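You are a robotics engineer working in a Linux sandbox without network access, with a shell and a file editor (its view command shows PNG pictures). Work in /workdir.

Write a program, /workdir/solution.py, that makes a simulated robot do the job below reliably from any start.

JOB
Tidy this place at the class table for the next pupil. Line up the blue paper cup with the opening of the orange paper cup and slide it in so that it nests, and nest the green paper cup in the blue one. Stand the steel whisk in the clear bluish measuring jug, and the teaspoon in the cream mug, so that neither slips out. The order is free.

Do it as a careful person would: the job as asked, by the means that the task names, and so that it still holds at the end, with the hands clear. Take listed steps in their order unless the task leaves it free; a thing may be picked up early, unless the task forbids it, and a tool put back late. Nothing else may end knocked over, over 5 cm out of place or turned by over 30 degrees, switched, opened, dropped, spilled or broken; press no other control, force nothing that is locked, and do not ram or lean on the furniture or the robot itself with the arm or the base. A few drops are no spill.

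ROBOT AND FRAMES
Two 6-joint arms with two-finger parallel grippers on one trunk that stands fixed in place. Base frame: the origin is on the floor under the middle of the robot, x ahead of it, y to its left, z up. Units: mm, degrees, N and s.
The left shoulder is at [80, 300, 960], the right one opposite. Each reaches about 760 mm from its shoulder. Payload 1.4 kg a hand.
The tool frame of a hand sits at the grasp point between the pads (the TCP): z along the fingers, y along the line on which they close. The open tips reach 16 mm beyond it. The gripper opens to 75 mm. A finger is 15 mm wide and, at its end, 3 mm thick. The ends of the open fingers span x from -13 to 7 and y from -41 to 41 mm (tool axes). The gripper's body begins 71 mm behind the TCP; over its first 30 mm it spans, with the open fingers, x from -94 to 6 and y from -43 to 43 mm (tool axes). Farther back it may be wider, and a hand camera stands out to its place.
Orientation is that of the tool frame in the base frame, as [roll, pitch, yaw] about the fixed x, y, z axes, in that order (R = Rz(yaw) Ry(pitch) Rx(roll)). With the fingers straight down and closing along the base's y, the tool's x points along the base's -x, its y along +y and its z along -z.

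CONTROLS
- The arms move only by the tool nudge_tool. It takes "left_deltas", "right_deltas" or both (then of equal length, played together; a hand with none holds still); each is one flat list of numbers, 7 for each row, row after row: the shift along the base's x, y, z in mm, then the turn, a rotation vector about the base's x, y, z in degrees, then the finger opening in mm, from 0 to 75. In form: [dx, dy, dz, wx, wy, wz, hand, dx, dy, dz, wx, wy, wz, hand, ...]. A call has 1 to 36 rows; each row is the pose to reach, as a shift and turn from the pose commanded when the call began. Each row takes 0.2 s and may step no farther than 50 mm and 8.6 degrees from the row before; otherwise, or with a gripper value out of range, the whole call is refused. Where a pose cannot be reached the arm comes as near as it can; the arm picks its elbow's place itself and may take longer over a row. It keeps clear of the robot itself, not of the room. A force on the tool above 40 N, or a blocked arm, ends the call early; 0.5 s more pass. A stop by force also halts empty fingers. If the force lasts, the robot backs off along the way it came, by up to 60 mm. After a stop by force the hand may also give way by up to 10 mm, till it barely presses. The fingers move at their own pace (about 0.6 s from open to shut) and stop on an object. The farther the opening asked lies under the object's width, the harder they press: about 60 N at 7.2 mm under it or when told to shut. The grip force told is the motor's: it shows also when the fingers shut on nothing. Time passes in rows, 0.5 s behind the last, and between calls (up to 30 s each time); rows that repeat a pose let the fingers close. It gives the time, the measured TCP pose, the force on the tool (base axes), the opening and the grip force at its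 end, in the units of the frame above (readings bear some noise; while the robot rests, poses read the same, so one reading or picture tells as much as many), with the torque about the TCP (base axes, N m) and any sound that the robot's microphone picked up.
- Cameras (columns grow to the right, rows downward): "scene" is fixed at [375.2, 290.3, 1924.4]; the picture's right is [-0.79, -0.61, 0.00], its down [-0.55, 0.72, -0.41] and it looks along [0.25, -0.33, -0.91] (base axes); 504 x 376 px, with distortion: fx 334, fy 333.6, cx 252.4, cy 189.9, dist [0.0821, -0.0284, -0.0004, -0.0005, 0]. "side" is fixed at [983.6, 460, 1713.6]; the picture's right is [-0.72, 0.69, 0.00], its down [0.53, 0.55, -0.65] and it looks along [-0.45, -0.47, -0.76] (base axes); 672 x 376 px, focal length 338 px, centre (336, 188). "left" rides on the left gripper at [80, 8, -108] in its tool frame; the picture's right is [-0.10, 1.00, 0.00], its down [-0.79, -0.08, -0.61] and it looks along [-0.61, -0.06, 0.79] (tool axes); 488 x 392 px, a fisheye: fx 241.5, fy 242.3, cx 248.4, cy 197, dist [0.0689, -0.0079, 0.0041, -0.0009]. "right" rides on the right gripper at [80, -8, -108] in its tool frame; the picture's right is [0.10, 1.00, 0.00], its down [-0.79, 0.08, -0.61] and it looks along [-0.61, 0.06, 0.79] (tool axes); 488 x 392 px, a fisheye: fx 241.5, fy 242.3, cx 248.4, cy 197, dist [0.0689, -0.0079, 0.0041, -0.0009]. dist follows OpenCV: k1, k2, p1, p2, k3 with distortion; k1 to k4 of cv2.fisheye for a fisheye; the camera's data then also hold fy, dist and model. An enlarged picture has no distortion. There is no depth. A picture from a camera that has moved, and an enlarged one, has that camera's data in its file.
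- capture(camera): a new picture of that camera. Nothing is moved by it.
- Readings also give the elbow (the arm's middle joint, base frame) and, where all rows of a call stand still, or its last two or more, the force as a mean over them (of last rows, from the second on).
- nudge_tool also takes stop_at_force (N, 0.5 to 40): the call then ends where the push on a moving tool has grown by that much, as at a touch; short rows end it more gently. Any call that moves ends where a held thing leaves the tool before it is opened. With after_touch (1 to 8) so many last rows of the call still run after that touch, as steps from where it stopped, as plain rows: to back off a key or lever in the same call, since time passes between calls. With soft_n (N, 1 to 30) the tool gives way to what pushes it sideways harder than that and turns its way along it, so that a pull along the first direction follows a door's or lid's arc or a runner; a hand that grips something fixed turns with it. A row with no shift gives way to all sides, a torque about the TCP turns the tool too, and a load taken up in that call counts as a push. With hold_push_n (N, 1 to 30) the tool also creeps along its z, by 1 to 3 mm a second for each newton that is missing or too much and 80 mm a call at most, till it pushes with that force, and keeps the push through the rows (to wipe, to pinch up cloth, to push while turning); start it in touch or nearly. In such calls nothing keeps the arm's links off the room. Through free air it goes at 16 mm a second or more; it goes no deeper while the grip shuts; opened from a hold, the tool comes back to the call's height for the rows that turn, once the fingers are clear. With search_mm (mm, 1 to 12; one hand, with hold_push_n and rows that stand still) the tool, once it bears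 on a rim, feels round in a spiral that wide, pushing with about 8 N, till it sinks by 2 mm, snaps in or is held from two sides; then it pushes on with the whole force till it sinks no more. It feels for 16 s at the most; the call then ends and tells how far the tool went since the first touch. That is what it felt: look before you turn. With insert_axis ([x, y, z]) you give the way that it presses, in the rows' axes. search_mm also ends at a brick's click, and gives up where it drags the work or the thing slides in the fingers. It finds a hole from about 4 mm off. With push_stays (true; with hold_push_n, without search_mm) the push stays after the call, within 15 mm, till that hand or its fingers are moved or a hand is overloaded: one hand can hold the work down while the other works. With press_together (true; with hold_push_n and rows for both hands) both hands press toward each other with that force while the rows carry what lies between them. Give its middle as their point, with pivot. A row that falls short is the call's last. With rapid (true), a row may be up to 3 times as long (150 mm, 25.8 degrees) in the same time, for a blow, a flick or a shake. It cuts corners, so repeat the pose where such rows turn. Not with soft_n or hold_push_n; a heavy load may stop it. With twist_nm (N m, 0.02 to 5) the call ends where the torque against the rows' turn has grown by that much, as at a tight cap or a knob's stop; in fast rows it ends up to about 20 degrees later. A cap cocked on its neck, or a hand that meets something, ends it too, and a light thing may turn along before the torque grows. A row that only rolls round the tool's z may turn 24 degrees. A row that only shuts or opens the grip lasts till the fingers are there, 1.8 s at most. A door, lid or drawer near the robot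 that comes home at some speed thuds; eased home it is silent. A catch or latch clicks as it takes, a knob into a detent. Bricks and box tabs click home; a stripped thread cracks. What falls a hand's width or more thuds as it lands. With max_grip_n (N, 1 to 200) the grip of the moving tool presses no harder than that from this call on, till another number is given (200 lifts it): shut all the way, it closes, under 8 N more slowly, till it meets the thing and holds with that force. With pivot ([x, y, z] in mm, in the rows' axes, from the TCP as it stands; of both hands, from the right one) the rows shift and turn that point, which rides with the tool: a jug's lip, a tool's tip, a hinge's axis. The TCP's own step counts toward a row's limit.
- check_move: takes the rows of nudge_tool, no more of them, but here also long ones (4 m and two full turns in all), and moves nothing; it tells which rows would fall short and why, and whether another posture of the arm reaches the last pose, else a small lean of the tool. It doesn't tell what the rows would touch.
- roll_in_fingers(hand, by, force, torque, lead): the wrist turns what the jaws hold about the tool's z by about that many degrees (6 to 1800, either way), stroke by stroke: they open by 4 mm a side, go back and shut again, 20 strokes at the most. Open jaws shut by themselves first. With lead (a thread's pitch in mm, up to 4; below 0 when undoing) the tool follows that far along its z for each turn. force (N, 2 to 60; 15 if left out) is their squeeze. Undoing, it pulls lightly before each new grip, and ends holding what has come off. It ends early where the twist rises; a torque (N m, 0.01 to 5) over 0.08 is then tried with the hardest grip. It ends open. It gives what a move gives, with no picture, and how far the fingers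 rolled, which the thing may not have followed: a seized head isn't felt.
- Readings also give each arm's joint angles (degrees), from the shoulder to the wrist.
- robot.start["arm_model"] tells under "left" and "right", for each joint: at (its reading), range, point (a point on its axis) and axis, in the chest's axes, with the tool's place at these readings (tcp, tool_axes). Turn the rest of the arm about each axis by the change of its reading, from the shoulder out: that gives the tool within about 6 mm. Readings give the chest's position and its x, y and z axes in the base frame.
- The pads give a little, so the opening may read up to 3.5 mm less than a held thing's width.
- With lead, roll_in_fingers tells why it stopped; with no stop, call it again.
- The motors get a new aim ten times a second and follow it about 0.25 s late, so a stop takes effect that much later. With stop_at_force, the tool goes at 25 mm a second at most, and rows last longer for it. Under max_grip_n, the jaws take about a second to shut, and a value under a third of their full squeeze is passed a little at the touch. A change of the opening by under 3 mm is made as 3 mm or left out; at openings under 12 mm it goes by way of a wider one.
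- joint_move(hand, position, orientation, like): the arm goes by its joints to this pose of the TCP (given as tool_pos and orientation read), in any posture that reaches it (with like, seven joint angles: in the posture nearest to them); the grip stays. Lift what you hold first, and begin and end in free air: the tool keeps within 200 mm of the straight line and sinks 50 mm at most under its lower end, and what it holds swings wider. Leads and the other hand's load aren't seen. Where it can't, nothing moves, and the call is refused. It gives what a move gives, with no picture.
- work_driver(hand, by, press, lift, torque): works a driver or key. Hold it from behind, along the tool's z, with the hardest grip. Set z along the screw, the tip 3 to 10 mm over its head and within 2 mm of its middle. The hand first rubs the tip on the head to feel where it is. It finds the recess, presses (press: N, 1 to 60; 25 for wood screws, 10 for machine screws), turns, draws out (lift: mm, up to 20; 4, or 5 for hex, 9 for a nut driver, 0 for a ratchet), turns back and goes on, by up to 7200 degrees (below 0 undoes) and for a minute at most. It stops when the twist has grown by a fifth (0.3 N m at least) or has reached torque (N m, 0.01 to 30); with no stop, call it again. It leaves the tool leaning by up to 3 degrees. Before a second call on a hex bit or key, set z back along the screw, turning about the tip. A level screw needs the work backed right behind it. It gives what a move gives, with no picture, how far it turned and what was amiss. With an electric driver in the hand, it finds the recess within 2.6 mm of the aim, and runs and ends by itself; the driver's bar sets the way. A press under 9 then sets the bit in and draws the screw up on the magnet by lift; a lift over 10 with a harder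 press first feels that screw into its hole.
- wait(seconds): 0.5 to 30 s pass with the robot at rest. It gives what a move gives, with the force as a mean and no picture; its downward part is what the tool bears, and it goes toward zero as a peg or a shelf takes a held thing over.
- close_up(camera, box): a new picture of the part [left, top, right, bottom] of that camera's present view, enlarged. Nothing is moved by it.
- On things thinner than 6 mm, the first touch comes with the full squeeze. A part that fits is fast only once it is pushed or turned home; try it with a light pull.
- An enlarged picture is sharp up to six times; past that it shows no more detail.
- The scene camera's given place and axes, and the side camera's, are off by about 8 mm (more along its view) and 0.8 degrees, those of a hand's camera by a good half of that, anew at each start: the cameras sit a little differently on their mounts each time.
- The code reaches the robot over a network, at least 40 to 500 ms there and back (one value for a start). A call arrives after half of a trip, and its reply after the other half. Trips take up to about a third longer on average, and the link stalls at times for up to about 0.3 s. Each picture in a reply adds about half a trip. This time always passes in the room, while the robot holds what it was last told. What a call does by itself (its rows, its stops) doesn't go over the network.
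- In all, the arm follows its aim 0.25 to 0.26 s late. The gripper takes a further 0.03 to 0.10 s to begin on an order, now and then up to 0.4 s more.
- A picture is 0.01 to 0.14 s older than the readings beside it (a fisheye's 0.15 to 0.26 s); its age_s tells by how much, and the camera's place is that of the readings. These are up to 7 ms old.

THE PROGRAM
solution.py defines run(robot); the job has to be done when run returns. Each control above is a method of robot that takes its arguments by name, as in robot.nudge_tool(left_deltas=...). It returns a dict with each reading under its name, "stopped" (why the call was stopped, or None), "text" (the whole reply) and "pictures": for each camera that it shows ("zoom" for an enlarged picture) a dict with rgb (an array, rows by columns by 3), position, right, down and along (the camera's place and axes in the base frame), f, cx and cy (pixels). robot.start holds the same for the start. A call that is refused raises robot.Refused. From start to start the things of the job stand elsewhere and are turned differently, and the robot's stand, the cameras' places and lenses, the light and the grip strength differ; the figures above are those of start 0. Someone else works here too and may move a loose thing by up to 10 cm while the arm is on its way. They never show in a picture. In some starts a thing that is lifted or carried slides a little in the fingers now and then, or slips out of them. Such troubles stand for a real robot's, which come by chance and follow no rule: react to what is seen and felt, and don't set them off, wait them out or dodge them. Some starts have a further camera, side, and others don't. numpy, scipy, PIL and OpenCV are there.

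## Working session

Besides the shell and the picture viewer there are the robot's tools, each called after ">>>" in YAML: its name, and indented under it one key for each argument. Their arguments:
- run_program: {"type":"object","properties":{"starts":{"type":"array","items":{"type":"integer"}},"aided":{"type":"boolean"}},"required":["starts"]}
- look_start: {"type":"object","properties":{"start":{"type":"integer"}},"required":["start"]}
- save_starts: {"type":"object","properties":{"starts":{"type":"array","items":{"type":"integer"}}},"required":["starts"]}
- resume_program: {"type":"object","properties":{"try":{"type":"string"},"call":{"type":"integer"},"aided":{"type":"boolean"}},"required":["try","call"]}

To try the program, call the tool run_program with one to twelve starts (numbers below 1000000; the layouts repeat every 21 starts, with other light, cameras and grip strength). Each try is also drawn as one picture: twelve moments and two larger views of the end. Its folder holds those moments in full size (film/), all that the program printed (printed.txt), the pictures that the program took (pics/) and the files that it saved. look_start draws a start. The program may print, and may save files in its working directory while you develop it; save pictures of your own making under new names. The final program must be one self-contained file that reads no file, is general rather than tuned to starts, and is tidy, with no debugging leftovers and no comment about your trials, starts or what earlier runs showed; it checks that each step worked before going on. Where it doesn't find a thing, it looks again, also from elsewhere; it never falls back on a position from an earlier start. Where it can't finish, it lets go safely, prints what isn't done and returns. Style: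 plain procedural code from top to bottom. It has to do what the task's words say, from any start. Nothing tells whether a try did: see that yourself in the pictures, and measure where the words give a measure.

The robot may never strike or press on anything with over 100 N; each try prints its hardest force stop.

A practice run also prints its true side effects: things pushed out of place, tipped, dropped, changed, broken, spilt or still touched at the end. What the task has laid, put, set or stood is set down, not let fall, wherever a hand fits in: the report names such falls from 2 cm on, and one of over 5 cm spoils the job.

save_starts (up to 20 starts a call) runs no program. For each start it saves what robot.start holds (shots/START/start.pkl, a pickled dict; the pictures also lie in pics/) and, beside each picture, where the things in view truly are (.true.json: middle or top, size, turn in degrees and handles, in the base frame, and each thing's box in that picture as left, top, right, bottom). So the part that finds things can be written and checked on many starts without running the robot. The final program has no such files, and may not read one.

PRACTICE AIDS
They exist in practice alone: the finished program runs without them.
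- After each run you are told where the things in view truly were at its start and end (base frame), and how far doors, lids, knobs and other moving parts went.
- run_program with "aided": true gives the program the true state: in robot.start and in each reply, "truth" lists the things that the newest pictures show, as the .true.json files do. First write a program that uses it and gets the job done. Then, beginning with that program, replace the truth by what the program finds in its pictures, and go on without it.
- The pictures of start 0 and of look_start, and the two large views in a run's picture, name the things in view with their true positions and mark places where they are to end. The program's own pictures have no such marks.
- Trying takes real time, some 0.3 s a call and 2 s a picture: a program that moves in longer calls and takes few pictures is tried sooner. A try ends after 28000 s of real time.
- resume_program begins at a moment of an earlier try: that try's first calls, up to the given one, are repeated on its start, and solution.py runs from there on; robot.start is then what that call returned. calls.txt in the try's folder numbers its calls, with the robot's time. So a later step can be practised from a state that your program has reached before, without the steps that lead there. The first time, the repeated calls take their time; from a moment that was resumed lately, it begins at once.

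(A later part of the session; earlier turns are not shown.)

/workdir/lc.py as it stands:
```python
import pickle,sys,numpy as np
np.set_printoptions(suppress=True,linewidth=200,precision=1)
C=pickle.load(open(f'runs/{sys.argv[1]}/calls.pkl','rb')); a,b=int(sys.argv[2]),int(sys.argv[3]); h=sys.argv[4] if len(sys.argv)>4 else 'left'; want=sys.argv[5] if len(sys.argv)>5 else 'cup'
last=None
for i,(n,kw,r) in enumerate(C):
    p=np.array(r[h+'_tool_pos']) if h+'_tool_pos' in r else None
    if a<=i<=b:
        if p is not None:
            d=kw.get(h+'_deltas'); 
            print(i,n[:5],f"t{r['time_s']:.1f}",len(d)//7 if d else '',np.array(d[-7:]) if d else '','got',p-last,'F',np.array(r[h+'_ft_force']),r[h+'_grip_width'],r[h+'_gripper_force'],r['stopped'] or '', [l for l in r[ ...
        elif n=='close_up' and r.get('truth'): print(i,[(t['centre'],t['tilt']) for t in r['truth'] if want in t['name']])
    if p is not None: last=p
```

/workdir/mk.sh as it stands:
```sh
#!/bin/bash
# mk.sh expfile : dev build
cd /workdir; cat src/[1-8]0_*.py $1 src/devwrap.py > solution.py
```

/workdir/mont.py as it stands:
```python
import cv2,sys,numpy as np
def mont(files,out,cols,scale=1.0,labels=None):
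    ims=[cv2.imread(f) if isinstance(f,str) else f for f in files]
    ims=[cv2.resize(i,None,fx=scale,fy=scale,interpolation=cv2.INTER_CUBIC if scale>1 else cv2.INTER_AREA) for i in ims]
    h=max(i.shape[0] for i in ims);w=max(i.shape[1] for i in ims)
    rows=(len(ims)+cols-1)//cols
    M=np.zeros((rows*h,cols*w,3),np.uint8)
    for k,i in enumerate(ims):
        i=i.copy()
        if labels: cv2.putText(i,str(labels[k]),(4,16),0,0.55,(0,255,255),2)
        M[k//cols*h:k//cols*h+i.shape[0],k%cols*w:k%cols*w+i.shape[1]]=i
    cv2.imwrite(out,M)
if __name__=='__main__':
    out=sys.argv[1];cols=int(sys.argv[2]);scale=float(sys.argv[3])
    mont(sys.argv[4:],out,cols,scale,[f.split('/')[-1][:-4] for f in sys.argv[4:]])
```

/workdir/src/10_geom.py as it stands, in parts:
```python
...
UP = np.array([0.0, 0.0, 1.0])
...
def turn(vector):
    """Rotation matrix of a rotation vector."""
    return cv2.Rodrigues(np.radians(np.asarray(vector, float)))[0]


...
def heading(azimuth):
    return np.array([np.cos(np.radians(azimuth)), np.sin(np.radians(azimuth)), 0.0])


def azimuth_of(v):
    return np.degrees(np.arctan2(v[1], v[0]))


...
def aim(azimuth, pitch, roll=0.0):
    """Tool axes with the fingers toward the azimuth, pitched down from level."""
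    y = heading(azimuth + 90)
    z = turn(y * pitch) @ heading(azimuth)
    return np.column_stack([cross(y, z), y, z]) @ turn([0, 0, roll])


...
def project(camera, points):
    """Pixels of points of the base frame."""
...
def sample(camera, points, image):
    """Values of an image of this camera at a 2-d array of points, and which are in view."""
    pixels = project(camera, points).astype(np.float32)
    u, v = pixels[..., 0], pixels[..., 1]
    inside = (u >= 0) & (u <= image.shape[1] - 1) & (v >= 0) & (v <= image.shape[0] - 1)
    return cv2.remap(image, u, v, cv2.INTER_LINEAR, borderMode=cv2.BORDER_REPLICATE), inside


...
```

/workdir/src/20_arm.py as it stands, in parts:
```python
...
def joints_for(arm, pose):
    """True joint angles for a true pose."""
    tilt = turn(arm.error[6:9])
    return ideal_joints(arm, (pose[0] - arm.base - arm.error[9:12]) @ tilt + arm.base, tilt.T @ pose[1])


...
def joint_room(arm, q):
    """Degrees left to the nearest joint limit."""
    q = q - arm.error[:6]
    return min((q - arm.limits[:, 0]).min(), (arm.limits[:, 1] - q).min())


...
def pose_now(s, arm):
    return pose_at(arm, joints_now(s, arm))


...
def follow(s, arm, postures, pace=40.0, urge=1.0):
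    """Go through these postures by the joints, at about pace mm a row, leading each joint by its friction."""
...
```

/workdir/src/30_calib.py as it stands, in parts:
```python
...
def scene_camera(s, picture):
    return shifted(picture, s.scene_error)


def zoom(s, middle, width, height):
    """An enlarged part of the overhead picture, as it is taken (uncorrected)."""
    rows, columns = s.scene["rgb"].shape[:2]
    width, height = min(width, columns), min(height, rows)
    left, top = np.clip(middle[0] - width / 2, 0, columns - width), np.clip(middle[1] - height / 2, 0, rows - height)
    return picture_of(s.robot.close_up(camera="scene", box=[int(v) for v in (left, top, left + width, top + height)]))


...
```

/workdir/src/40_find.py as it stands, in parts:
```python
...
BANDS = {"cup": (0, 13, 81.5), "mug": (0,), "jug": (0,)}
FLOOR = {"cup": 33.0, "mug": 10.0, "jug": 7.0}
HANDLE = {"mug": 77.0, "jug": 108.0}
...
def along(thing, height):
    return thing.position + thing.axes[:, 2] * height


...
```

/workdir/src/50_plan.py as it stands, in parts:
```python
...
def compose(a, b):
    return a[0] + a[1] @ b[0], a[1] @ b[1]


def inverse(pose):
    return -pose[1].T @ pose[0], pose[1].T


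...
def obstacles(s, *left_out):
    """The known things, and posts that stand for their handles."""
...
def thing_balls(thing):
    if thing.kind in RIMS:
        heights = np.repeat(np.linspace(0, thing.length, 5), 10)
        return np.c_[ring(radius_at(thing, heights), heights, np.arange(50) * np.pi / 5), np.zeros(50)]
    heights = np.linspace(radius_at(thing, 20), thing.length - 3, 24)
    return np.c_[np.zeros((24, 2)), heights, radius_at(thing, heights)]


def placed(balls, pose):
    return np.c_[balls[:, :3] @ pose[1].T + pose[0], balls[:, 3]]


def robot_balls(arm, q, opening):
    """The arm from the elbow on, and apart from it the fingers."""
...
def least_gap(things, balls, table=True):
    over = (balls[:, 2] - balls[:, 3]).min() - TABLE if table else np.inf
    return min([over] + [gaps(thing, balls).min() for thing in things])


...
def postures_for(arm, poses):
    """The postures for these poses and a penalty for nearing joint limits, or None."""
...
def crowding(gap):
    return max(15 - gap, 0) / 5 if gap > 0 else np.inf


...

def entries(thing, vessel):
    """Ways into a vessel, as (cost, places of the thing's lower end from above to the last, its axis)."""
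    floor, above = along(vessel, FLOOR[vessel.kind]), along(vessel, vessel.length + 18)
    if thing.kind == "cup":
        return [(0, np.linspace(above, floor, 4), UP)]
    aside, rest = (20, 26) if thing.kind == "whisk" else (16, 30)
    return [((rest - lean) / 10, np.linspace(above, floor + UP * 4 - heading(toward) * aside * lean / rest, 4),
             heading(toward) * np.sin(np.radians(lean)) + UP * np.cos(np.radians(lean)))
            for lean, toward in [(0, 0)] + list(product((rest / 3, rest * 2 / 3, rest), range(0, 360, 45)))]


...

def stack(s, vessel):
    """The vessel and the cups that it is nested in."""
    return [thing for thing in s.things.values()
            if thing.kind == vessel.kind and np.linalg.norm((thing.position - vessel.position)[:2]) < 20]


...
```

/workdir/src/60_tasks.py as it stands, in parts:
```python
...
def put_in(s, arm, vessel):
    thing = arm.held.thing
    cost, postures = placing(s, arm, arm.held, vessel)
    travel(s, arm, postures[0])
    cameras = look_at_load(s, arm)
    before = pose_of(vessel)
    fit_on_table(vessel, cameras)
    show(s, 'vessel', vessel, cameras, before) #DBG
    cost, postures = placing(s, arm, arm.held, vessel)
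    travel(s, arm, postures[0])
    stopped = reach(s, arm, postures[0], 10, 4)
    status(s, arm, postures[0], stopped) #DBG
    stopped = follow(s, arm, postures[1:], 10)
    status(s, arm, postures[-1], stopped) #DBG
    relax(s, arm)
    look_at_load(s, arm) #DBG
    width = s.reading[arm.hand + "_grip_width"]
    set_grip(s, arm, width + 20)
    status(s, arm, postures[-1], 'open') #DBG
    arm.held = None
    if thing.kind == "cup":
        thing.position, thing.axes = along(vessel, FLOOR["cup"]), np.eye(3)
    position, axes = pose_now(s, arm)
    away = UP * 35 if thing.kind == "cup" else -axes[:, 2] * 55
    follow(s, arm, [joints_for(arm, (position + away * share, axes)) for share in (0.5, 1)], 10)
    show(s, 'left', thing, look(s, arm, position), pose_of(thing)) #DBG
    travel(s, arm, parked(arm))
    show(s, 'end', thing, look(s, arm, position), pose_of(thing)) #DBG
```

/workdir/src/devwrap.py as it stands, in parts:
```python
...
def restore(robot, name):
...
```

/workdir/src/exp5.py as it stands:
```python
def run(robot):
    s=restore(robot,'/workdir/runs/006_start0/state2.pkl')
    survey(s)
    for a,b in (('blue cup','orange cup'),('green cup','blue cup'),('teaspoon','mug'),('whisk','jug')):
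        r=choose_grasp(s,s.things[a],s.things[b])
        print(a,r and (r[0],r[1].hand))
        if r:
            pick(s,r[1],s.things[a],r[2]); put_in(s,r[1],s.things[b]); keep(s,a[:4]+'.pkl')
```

```bash
cd /workdir && python3 - <<'E'
import re
p='src/50_plan.py'; t=open(p).read()
a=t.index('def entries('); b=t.index('def stack(')
t=t[:a]+'''def leaning(toward, lean):
    return turn(heading(toward + 90) * lean)


def entries(arm, thing, vessel):
    """Ways into a vessel, as (cost, the thing's poses from above it to where it is let go), best first."""
    floor, above = along(vessel, FLOOR[vessel.kind]), along(vessel, vessel.length + 18)
    if thing.kind == "cup":
        back = azimuth_of(arm.base - vessel.position)
        return [(lean / 4, [(place, leaning(back, lean * share) @ vessel.axes)
                            for place, share in zip(np.linspace(above + UP * lean / 2, floor, 4), (1, 0.7, 0.2, 0))])
                for lean in (0, 6, 12, 18)]
    aside, rest = (20, 26) if thing.kind == "whisk" else (16, 30)
    return [((rest - lean) / 10, [(place, leaning(toward, lean))
                                  for place in np.linspace(above, floor + UP * 4 - heading(toward) * aside * lean / rest, 4)])
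            for lean, toward in list(product((rest, rest * 2 / 3, rest / 3), range(0, 360, 45))) + [(0, 0)]]


def placing(s, arm, held, vessel, limit=np.inf):
    """The best way of this arm to bring a held thing into a vessel, as (cost, postures), or None."""
    thing, best = held.thing, None
    everything, outside = obstacles(s, thing), obstacles(s, thing, *stack(s, vessel))
    for (cost, way), spin in product(entries(arm, thing, vessel), range(0, 360, 10)):
        if cost >= limit:
            break
        poses = [(place, axes @ turn(UP * spin)) for place, axes in way]
        postures, strain = postures_for(arm, [compose(pose, inverse(held.pose)) for pose in poses])
        if postures and cost + strain < limit:
            body, fingers = (np.vstack(balls) for balls in zip(*[robot_balls(arm, q, 24) for q in postures]))
            load = np.vstack([placed(thing_balls(thing), pose) for pose in poses])
            gap = min(least_gap(everything, body), least_gap(outside, np.vstack([fingers, load]), table=False) + 5,
                      np.inf if thing.kind == "cup" else least_gap([vessel], fingers) + 5)
            cost += strain + crowding(gap) + abs(postures[-1][4] - 90) / 100
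            if cost < limit:
                limit, best = cost, (cost, postures)
    return best


'''+t[b:]
open(p,'w').write(t)
p='src/40_find.py'; t=open(p).read()
t=t.replace('FLOOR = {"cup": 33.0','FLOOR = {"cup": 46.0')
open(p,'w').write(t)
p='src/60_tasks.py'; t=open(p).read()
t=t.replace('along(vessel, FLOOR["cup"]), np.eye(3)','along(vessel, 34), np.eye(3)')
open(p,'w').write(t)
E
./mk.sh src/exp5.py
```

```text
(no output)
```

>>> resume_program:
  try: "006_start0"
  call: 49
  aided: true

```text
start 0: the program ran to its end; ended at 335 s after 145 calls; force stops 0; side effects: none; picture: runs/010_start0/film.png
truly, at the start (base frame, mm): paper cup middle [519.0, 199.0, 902.0], turned -97.0 degrees; paper cup middle [650.0, 98.0, 902.0], turned 20.0 degrees; paper cup middle [732.0, 290.0, 902.0], turned -148.0 degrees; whisk middle [435.0, -214.0, 877.0], turned 48.0 degrees; measuring jug middle [692.0, -283.0, 924.0], turned 127.0 degrees; teaspoon middle [417.0, 49.0, 857.0], turned -71.0 degrees; mug middle [738.0, -74.0, 899.0], turned 31.0 degrees; lidded tub middle [660.0, 540.0, 884.0], turned -164.0 degrees; lidded tub lid middle [660.0, 540.0, 916.0], turned -164.0 degrees; baking mat middle [650.0, 553.0, 851.0], its own corners [[400.0, 898.0, 851.0], [400.0, 208.0, 851.0], [900.0, 208.0, 851.0], [900.0, 898.0, 851.0]], 100% lying open; baking mat middle [655.0, -155.0, 851.0], its own corners [[405.0, 185.0, 851.0], [405.0, -495.0, 851.0], [905.0, -495.0, 851.0], [905.0, 185.0, 851.0]], 100% lying open; sealed glove box middle [470.0, -330.0, 512.0], turned -85.0 degrees
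truly, at the end (base frame, mm): paper cup middle [644.0, 104.0, 935.0], turned -48.0 degrees; paper cup middle [644.0, 104.0, 901.0], turned 19.0 degrees; paper cup middle [643.0, 104.0, 969.0], turned -153.0 degrees; whisk middle [431.0, -207.0, 877.0], turned 49.0 degrees; measuring jug middle [692.0, -283.0, 924.0], turned 127.0 degrees; teaspoon middle [414.0, 46.0, 858.0], turned -71.0 degrees; mug middle [738.0, -74.0, 899.0], turned 31.0 degrees
0.5  0. ] 0.0deg [] [0.9 0.7 0.1 0.8 0.2 0.5 0.5 0.3 0.4 0.4 1.5] true-est [12.3 10.2  0.5] z899 tilt 0 vs 0
  route 3
   c95 t254 err [ 0.5  1.1 -3.4] 0.5 F [ 6.9  2.3 -1. ] w 0.0 46.1 
   c96 t258 err [ 0.1 -1.4  0. ] 0.4 F [4.1 1.2 1.9] w 0.0 46.2 
 [19] c100 held teaspoon moved [ 20.1 -10.4   7.9] 28.5deg [0.3 0.5 0.2 0.1 0.6 0.7 0.1] [0.8 0.7 0.7 0.7 0.9 0.8 1.3] true-est [-332.1  162.2  -75.7] z858 tilt 18 vs 36
   c101 t263 err [ 0.6 -2.8  0.2] 0.3 F [ 0.6 -0.4 -0.2] w 20.1 0.0 open
 [20] c105 left teaspoon moved [-0. -0.  0.] 0.0deg [0.4 0.2 0.4 0.4 0.4 0.4 1.4] [0.9 0.8 0.4 0.9 1.1 1.  1.5] true-est [-332.1  162.2  -75.7] z858 tilt 18 vs 36
  route 2
 [21] c111 end teaspoon moved [-0. -0.  0.] 0.0deg [] [0.8 0.7 0.5 0.8 1.1 1.  1.5] true-est [-332.1  162.2  -75.7] z858 tilt 18 vs 36
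kept teas.pkl after call 111
whisk (np.float64(3.8563411467484987), 'right')
  route 1
 [22] c115 pre whisk moved [ 0.5 -0.5  0. ] 2.2deg [ 1.1  1.4 -0.2  0.6] [1.2 1.2 1.1 1.3 1.4 1.2 1.3 0.7] true-est [-0.2 -0.2  7. ] z877 tilt 0 vs 94
   c116 t290 err [ 0.3  0.4 -0.9] 0.2 F [-0.8 -1.   2.6] w 51.9 0.0 
   c117 t292 err [ 0.9  0.7 -0.3] 0.3 F [-0.7  0.3  0.9] w 51.9 0.0 
   c118 t294 err [2.2 3.4 0.8] 1.2 F [0.5 0.2 0.5] w 0.0 37.7 closed
   c119 t296 err [ 2.  -0.9  1.4] 0.4 F [ 0.3  0.1 -0.5] w 0.0 37.8 
 [23] c122 held whisk moved [ -9.7   5.6 -12.3] 10.6deg [ 0.2  0.9  0.9  1.  -0.   0.3] [ 1.1  0.3  1.1  0.9  0.4  0.7 -0. ] true-est [ 3.6 23.9 -4.1] z877 tilt 0 vs 85
  route 2
 [24] c128 held whisk moved [4.1 3.  0.1] 4.6deg [0.1 0.4 0.5 0.8 0.2 0.3] [0.5 0.3 0.3 0.1 0.1 0.6 0.  0.4] true-est [-214.6   84.7 -266.6] z877 tilt 0 vs 30
 [25] c128 vessel jug moved [-0.1  0.3  0. ] 0.0deg [] [1.3 1.1 1.4 1.5 1.  1.4] true-est [-9.9 11.   0.5] z924 tilt 0 vs 0
  route 1
   c130 t314 err [ 0.9 -1.   0.6] 0.2 F [ 3.1 -0.2  0.8] w 0.0 37.6 
   c132 t319 err [ 0.4 -0.9 -1. ] 0.2 F [0.6 0.2 2.4] w 0.0 38.0 
 [26] c136 held whisk moved [ 0.1  5.6 -0.7] 2.9deg [0.4 0.3 0.4 0.3 1.4 0.5] [ 0.2  0.1  1.   0.6  0.2  0.6  0.3 -0. ] true-est [-241.3   52.4 -112.8] z877 tilt 0 vs 23
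   c137 t324 err [ 0.7 -1.1 -0.2] 0.1 F [-2.4 -0.4 -0.3] w 20.1 0.0 open
 [27] c141 left whisk moved [ 0. -0. -0.] 0.0deg [0.3 0.3 0.2 0.6 0.9 0.1] [0.2 0.2 1.  0.7 0.2 0.3 0.3 0.2] true-est [-241.3   52.4 -112.8] z877 tilt 0 vs 23
  route 1
 [28] c145 end whisk moved [ 0. -0. -0.] 0.0deg [] [0.1 0.1 1.  0.6 0.1 0.3 0.3 0.1] true-est [-241.3   52.4 -112.8] z877 tilt 0 vs 23
kept whis.pkl after call 145
```

```bash
cd /workdir && head -60 runs/010_start0/printed.txt | cut -c1-230; python3 mont.py v/a.jpg 2 1.0 runs/010_start0/look15*.jpg runs/010_start0/look16*.jpg runs/010_start0/look22*.jpg runs/010_start0/look23*.jpg
```

```text
blue cup (np.float64(0.7105596655165559), 'left')
  route 1
 [1] c6 pre cup moved [-0.1 -0.6  0. ] 0.0deg [1.2 1.2 1.3 1.3 1.5 0.5 0.2 1.3] [1.1 1.5 1.5 1.2] true-est [-1.5 -0.3  0.5] z902 tilt 0 vs 0
   c7 t122 err [ 1.7 -0.3 -0.5] 0.3 F [5.4 1.2 0.4] w 39.9 0.0 
   c8 t124 err [ 0.4  0.1 -0.7] 0.3 F [0.1 1.5 2.1] w 39.9 0.1 
   c9 t128 err [ 0.9 -0.3 -1.9] 0.1 F [0.1 1.  1.7] w 8.4 25.5 closed
   c10 t130 err [-1.9 -0.7 -1.1] 0.3 F [ 1.1  0.4 -2.3] w 7.5 20.3 
 [2] c13 held cup moved [ 2.  -2.9  0.6] 3.8deg [1.1 1.1 1.3 1.5 0.2 0.9] [0.2 1.4 1.4 1.2] true-est [-0.4 -0.  -0.7] z927 tilt 3 vs 4
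  route 2
 [3] c18 held cup moved [ 7.8 -4.  -1.6] 7.4deg [1.3 1.2 0.4 1.4 0.2 1.3] [0.6 0.2 1.1 1.5] true-est [-2.4 -0.7  1.4] z1016 tilt 7 vs 7
 [4] c18 vessel cup moved [ 0.3 -0.6  0. ] 0.0deg [1.3 0.4 1.5] [1.3 0.9 0.8 1.2 1.3 1.1 1.3] true-est [-1.9  0.1  0.5] z902 tilt 0 vs 0
  route 1
   c21 t143 err [-0.7  0.8 -3.6] 0.5 F [-5.8  2.8 -3.9] w 6.9 17.1 
   c22 t146 err [-1.1 -0.4 -3.2] 0.3 F [ 1.5 -1.2  1.9] w 6.9 17.4 
 [5] c26 held cup moved [2.1 0.6 3.5] 5.4deg [0.5 0.9 0.4 0.3 0.2 1.1] [1.1 0.2 1.1 1.5 1.4 1.2 0.9] true-est [-4.6 -2.3 -2.6] z944 tilt 1 vs 5
   c27 t152 err [-1.5 -0.5 -4. ] 0.5 F [-2.8  2.  -2.4] w 27.0 0.1 open
 [6] c31 left cup moved [0. 0. 0.] 0.0deg [0.4 0.6 0.9 0.5 1.2 1.1 0.2] [1.5 0.6 1.  1.5 1.2 1.3 1. ] true-est [-1.9  0.1 -1.5] z934 tilt 0 vs 0
  route 1
 [7] c36 end cup moved [0. 0. 0.] 0.0deg [] [1.5 1.5 1.5 1.5 1.2 1.3 1.3] true-est [-1.9  0.1 -1.5] z934 tilt 0 vs 0
kept blue.pkl after call 36
green cup (np.float64(0.9975262606817576), 'left')
  route 1
 [8] c40 pre cup moved [ 0.1 -0.9  0. ] 0.0deg [1.3 1.1 1.3 1.  1.5 1.  1.2] [0.4 0.3 0.3 1.5 1.5 0.5 0.3 0.5 0.1] true-est [-1.8  0.5  0.5] z902 tilt 0 vs 0
   c42 t173 err [1.  1.3 0. ] 0.4 F [-4.8  1.4 -1.9] w 39.9 0.0 
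   c45 t177 err [0.2 0.6 1.3] 0.2 F [-4.4  0.1 -1.5] w 39.9 0.0 
   c46 t180 err [ 1.2 -0.8  5.3] 0.7 F [ 4.6 -0.7  0.9] w 5.7 11.0 closed
   c47 t182 err [-0.7  1.3 -4.5] 0.4 F [-2.5 -0.3 -2.1] w 5.7 10.6 
 [9] c50 held cup moved [ 7.6 -3.6 -0.3] 0.9deg [1.3 1.  0.7 1.5 0.2 1.3] [0.5 0.8 0.4 1.  1.5 0.4 0.4 0.3 0.6] true-est [-2.6  0.1  1.9] z918 tilt 1 vs 1
  route 2
 [10] c55 held cup moved [ 2.9  0.2 -1.4] 1.3deg [1.1 0.9 0.9 1.5 0.  1.4] [0.8 0.3 1.  0.2 1.2 1.5 1.2 0.6 0.8] true-est [-2.6  0.8  1. ] z1047 tilt 1 vs 1
 [11] c55 vessel cup moved [-0.6 -1.3  0. ] 0.0deg [1.1 0.1 0.8] [1.2 0.7 0.7 1.  1.2 1.1 0.7] true-est [-1.3  1.4 -1.5] z934 tilt 0 vs 0
  route 1
   c57 t196 err [ 0.2 -0.  -0.4] 0.2 F [-4.9  2.  -2.7] w 4.2 18.9 
   c58 t198 err [-0.9  0.7 -3.5] 0.6 F [ 3.4 -0.9  0.7] w 4.2 18.4 
 [12] c62 held cup moved [-1.1  5.3  0.2] 6.2deg [0.8 0.7 1.  0.8 0.  0.3] [1.3 0.3 0.8 0.2 1.  1.4 1.1 1.2 0.9] true-est [-1.3 -4.5  1.6] z977 tilt 0 vs 7
   c63 t203 err [-1.4  0.9 -6.5] 1.0 F [-2.9  1.4 -1. ] w 24.3 0.2 open
 [13] c67 left cup moved [0. 0. 0.] 0.0deg [0.2 0.3 0.5 0.3 1.2 0.7 0. ] [0.9 0.2 0.9 0.3 0.7 1.2 0.9 0.9 0.4] true-est [-2.3  1.4 -1.5] z968 tilt 1 vs 0
  route 1
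 [14] c72 end cup moved [0. 0. 0.] 0.0deg [] [0.9 1.1 1.5 1.2 0.7 1.2 1.  1.1 0.8] true-est [-2.3  1.4 -1.5] z968 tilt 1 vs 0
kept gree.pkl after call 72
teaspoon (np.float64(2.7032465446584917), 'right')
  route 1
 [15] c77 pre teaspoon moved [-0.7 -0.2 -0. ] 0.9deg [1.2 1.2 1.2 1.2 0.7] [1.3 1.2 1.1 1.2 0.3 0.2 0.5] true-est [-1.  -1.8 -1.2] z857 tilt 8 vs 94
   c79 t229 err [-0.3 -0.3  2.2] 0.2 F [-5.7 -6.6 -2.8] w 30.3 0.0 
   c80 t231 err [-0.1  0.9 -0.4] 0.2 F [1.5 2.1 2.9] w 30.3 0.1 
   c81 t233 err [-1.3  0.2 -2.2] 0.3 F [-0.9 -0.1  1.7] w 7.2 44.7 closed
   c82 t235 err [-0.1  0.4 -0. ] 0.1 F [-0.9  0.2 -0.6] w 0.0 46.1 stopped in row 6 (right hand): the held thing left the tool; the commanded pose is now the measured one
 [16] c85 held teaspoon moved [ -1.2   0.6 -13.4] 17.3deg [1.  1.5 1.1 0.9 0.3] [1.3 1.3 0.9 1.1 0.5 0.6 0.4] true-est [ -0.4   0.1 -18.3] z858 tilt 18 vs 77
  route 2
 [17] c90 held teaspoon moved [-2.9  2.5  0.3] 2.2deg [0.7 0.1 0.5 0.3 0.5] [0.5 1.1 1.  0.4 0.4 0.7 0.1] true-est [-308.8   90.5 -168.5] z858 tilt 18 vs 28
 [18] c90 vessel mug moved [-0.1 -0.5  0. ] 0.0deg [] [0.9 0.7 0.1 0.8 0.2 0.5 0.5 0.3 0.4 0.4 1.5] true-est [12.3 10.2  0.5] z899 tilt 0 vs 0
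  route 3
   c95 t254 err [ 0.5  1.1 -3.4] 0.5 F [ 6.9  2.3 -1. ] w 0.0 46.1 
   c96 t258 err [ 0.1 -1.4  0. ] 0.4 F [4.1 1.2 1.9] w 0.0 46.2 
 [19] c100 held teaspoon moved [ 20.1 -10.4   7.9] 28.5deg [0.3 0.5 0.2 0.1 0.6 0.7 0.1] [0.8 0.7 0.7 0.7 0.9 0.8 1.3] true-est [-332.1  162.2  -75.7] z858 tilt 18 vs 36
   c101 t263 err [ 0.6 -2.8  0.2] 0.3 F [ 0.6 -0.4 -0.2] w 20.1 0.0 open
 [20] c105 left teaspoon moved [-0. -0.  0.] 0.0deg [0.4 0.2 0.4 0.4 0.4 0.4 1.4] [0.9 0.8 0.4 0.9 1.1 1.  1.5] true-est [-332.1  162.2  -75.7] z858 tilt 18 vs 36
  route 2
 [21] c111 end teaspoon moved [-0. -0.  0.] 0.0deg [] [0.8 0.7 0.5 0.8 1.1 1.  1.5] true-est [-332.1  162.2  -75.7] z858 tilt 18 vs 36
kept teas.pkl after call 111
```

View /workdir/v/a.jpg

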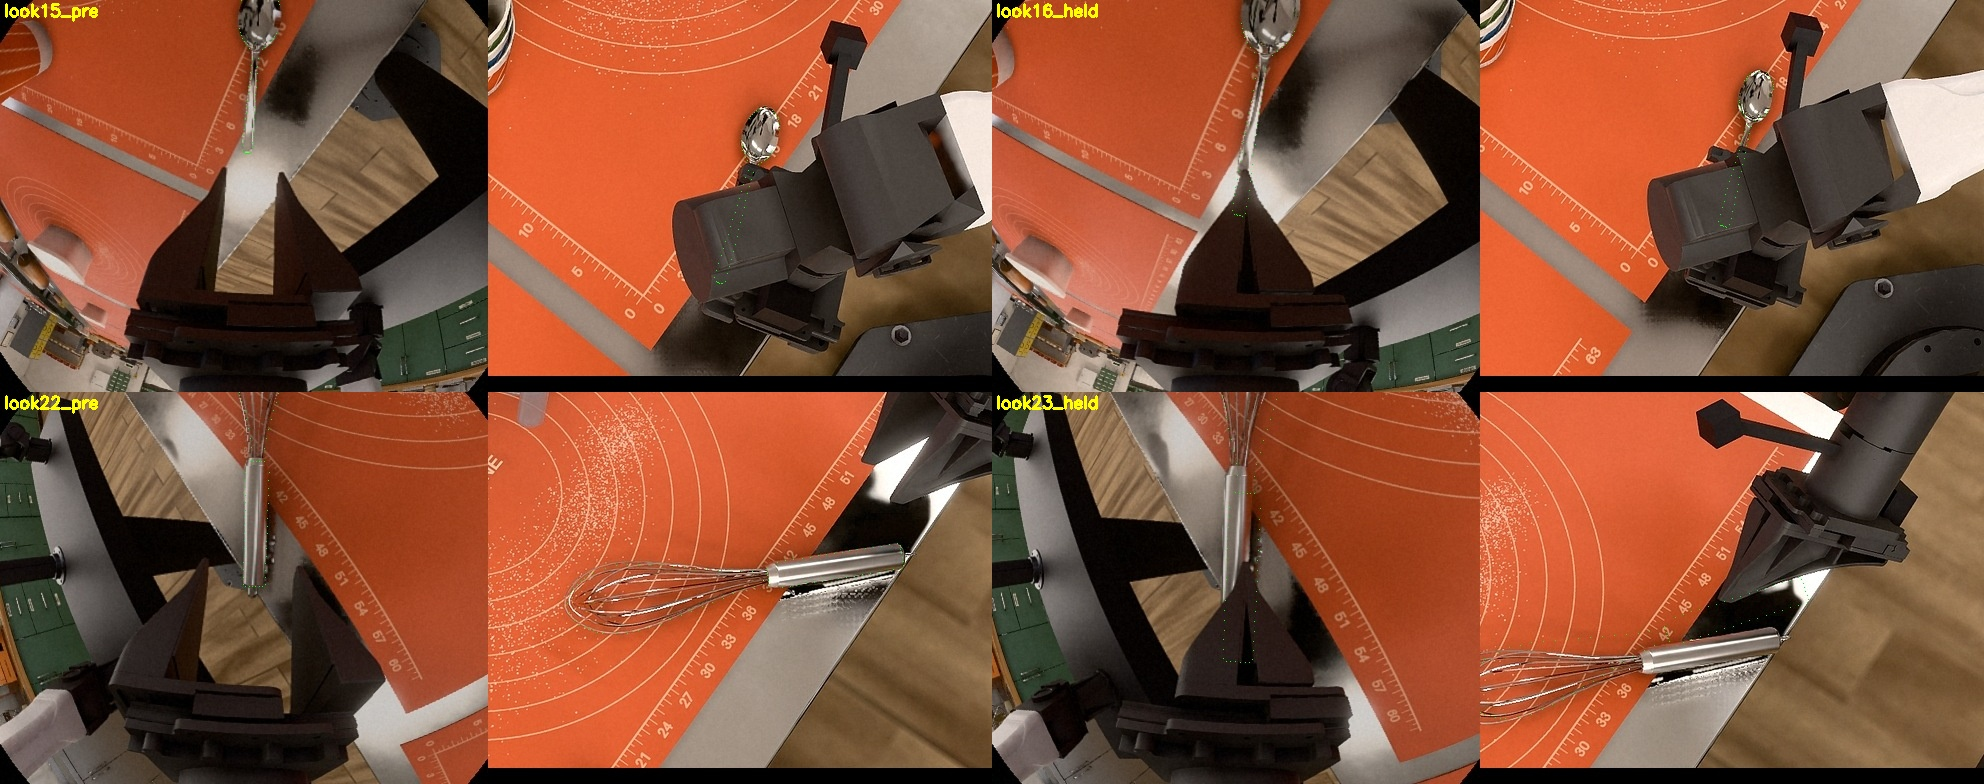

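```bash
cd /workdir && python3 lc.py 010_start0 72 112 right cup | cut -c1-200 | grep -v nudge | grep -v wait; python3 lc.py 010_start0 77 86 right spoon | cut -c1-200; python3 lc.py 010_start0 115 122 right whisk | cut -c1-200; python3 - <<'E'
import pickle
C=pickle.load(open('/workdir/runs/010_start0/calls.pkl','rb'))
for i in (80,117): print(C[i][2]['right_tool_pos'],C[i][2]['right_orientation'],C[i][2]['right_joint angles'])
print(C[82][2]['text'])
E
cat > src/exp6.py <<'E'
def run(robot):
    s=restore(robot,'/workdir/runs/006_start0/state2.pkl')
    arm=s.arms['left']; k=0
    for roll,grip in ((90,40),(0,40),(0,0)):
        q=joints_for(arm,(np.array([560.,250,1330]),aim(-10,0,roll)))
        print(joint_room(arm,q))
        arm.grip=grip
        follow(s,arm,[q]); s.reading=robot.wait(seconds=0.5); p,r=pose_now(s,arm)
        sc=scene_camera(s,s.scene)
        z=scene_camera(s,zoom(s,project(sc,p-r[:,2]*20),84,63))
        # orthographic view in the tool plane
        a,b=np.meshgrid(np.arange(-90,30,0.2),np.arange(-50,30,0.2)) 
        if roll: off=-np.sign(r[2,1])*-20; pts=p+a[...,None]*r[:,2]+b[...,None]*r[:,0]+r[:,1]*off
        else: pts=p+a[...,None]*r[:,2]+(b[...,None]+10)*r[:,1]
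        im=np.ascontiguousarray(sample(z,pts,z['rgb'])[0][...,::-1]); im=np.clip((im/255.)**0.5*255,0,255).astype(np.uint8)
        im[::50,::5]=(0,255,0); im[::5,::50]=(0,255,0); cv2.circle(im,(450,250 if roll else 200),3,(0,0,255),-1)
        cv2.imwrite(f'f{k}.png',im); k+=1
E
./mk.sh src/exp6.py
```

```text
72 [([650.0, 98.0, 934.0], 0), ([650.0, 98.0, 900.0], 0), ([649.0, 98.0, 968.0], 1)]
77 [([650.0, 98.0, 934.0], 0), ([650.0, 98.0, 900.0], 0), ([649.0, 98.0, 968.0], 1)]
85 [([647.0, 101.0, 935.0], 0), ([647.0, 101.0, 901.0], 0), ([647.0, 101.0, 969.0], 1)]
90 [([647.0, 101.0, 935.0], 0), ([647.0, 101.0, 901.0], 0), ([647.0, 101.0, 969.0], 1)]
100 [([647.0, 101.0, 935.0], 0), ([647.0, 101.0, 901.0], 0), ([647.0, 101.0, 969.0], 1)]
105 [([647.0, 101.0, 935.0], 0), ([647.0, 101.0, 901.0], 0), ([647.0, 101.0, 969.0], 1)]
111 [([647.0, 101.0, 935.0], 0), ([647.0, 101.0, 901.0], 0), ([647.0, 101.0, 969.0], 1)]
77 [([417.0, 49.0, 857.0], 8)]
78 nudge t227.2 6 [  4.2   8.5 -48.3   0.4   0.5   0.8  30. ] got [  6.3   9.9 -47.1] F [4.6 6.5 2.5] 30.3 0.0  
79 nudge t228.6 3 [ 1.3 -0.3 15.1  0.7 -1.  -0.2 30. ] got [ 0.3 -0.8  5.1] F [-5.7 -6.6 -2.8] 30.3 0.0  
80 nudge t230.6 6 [  0.9   6.1 -44.3  -0.8   0.9  -0.1  30. ] got [  3.4   7.4 -31.6] F [1.5 2.1 2.9] 30.3 0.1  
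81 nudge t232.7 3 [0. 0. 0. 0. 0. 0. 0.] got [-1.2 -0.7 -1.9] F [-0.9 -0.1  1.7] 7.2 44.7  
82 nudge t235.0 6 [-0.1 -6.5 46.2  1.  -1.1  0.1  0. ] got [-2.1 -6.  31.3] F [-0.9  0.2 -0.6] 0.0 46.1 stopped in row 6 (right hand): the held thing left the tool; the commanded pose is now the measu
83 wait t236.2   got [0.  0.  0.1] F [ 0.7  1.  -0.3] 0.0 46.3  
85 [([414.0, 46.0, 858.0], 18)]
86 nudge t241.6 17 [ 252.4 -152.9  275.9   55.   -43.3  -55.     0. ] got [ 253.6 -149.1  263.3] F [2.7 2.2 0. ] 0.0 45.7  
115 [([435.0, -214.0, 877.0], 0)]
116 nudge t290.0 6 [  3.4  24.5 -36.5  -0.3  -0.9   2.2  52. ] got [  1.2  25.6 -35.9] F [-0.8 -1.   2.6] 51.9 0.0  
117 nudge t291.5 4 [ -2.4  18.5 -22.1  -0.   -0.3  -0.   52. ] got [ -1.5  18.9 -23.1] F [-0.7  0.3  0.9] 51.9 0.0  
118 nudge t294.1 3 [0. 0. 0. 0. 0. 0. 0.] got [1.2 2.8 1.1] F [0.5 0.2 0.5] 0.0 37.7  
119 nudge t296.0 6 [  4.1 -23.2  31.7  -1.1  -1.1   0.3   0. ] got [  2.  -23.   24.2] F [ 0.3  0.1 -0.5] 0.0 37.8  
120 wait t297.2   got [ 0.  -0.1  0.1] F [ 0.4  1.  -1.3] 0.0 37.5  
122 [([431.0, -207.0, 877.0], 0)]
[403.8, 103.0, 879.0] [-166.2, 6.4, -63.8] [54.0, 53.9, 0.0, 49.7, 61.2, 90.8, -61.6]
[383.8, -274.3, 881.7] [-151.4, -22.4, 42.2] [-17.8, 24.0, 0.0, 110.9, 62.0, 58.0, 109.3]
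time_s: 235.0
left_tool_pos: [195.2, 550.5, 1148.1]
left_orientation: [179.7, 39.1, -118.1]
left_ft_force: [0.2, -0.6, 0.1]
left_wrist_torque: [0.01, -0.04, -0.01]
left_grip_width: 24.3
left_gripper_force: 0.1
left_joint angles: [-61.4, -12.9, 0.0, 81.6, 72.2, 90.6, 0.4]
left_elbow: [41.0, 266.1, 1217.0]
right_tool_pos: [400.5, 96.3, 908.4]
right_orientation: [-166.4, 6.3, -64.0]
right_ft_force: [-0.9, 0.2, -0.6]
right_wrist_torque: [0.01, 0.02, -0.04]
right_grip_width: 0.0
right_gripper_force: 46.1
right_joint angles: [53.9, 52.0, 0.0, 46.6, 66.4, 90.8, -61.5]
right_elbow: [194.9, -116.1, 1121.9]
right joints allow a turn about the tool's z of: [40.0, -50.0]
chest position: [-0.2, -0.0, 960.2]
chest axes: [[1.0, 0.0, 0.0], [0.0, 1.0, 0.0], [0.0, 0.0, 1.0]]
stopped in row 6 (right hand): the held thing left the tool; the commanded pose is now the measured one
```

>>> resume_program:
  try: "006_start0"
  call: 49

```text
start 0: the program ran to its end; ended at 108 s after 11 calls; force stops 0; side effects: none; picture: runs/011_start0/film.png
truly, at the start (base frame, mm): paper cup middle [519.0, 199.0, 902.0], turned -97.0 degrees; paper cup middle [650.0, 98.0, 902.0], turned 20.0 degrees; paper cup middle [732.0, 290.0, 902.0], turned -148.0 degrees; whisk middle [435.0, -214.0, 877.0], turned 48.0 degrees; measuring jug middle [692.0, -283.0, 924.0], turned 127.0 degrees; teaspoon middle [417.0, 49.0, 857.0], turned -71.0 degrees; mug middle [738.0, -74.0, 899.0], turned 31.0 degrees; lidded tub middle [660.0, 540.0, 884.0], turned -164.0 degrees; lidded tub lid middle [660.0, 540.0, 916.0], turned -164.0 degrees; baking mat middle [650.0, 553.0, 851.0], its own corners [[400.0, 898.0, 851.0], [400.0, 208.0, 851.0], [900.0, 208.0, 851.0], [900.0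, 898.0, 851.0]], 100% lying open; baking mat middle [655.0, -155.0, 851.0], its own corners [[405.0, 185.0, 851.0], [405.0, -495.0, 851.0], [905.0, -495.0, 851.0], [905.0, 185.0, 851.0]], 100% lying open; sealed glove box middle [470.0, -330.0, 512.0], turned -85.0 degrees
truly, at the end (base frame, mm): paper cup middle [519.0, 199.0, 902.0], turned -97.0 degrees; paper cup middle [650.0, 98.0, 902.0], turned 20.0 degrees; paper cup middle [732.0, 290.0, 902.0], turned -148.0 degrees; whisk middle [435.0, -214.0, 877.0], turned 48.0 degrees; measuring jug middle [692.0, -283.0, 924.0], turned 127.0 degrees; teaspoon middle [417.0, 49.0, 857.0], turned -71.0 degrees; mug middle [738.0, -74.0, 899.0], turned 31.0 degrees
29.526283903834482
35.56021860861577
35.56021860861577
```

```bash
cd /workdir && python3 mont.py v/a.jpg 3 1.0 runs/011_start0/f?.png
```

```text
(no output)
```

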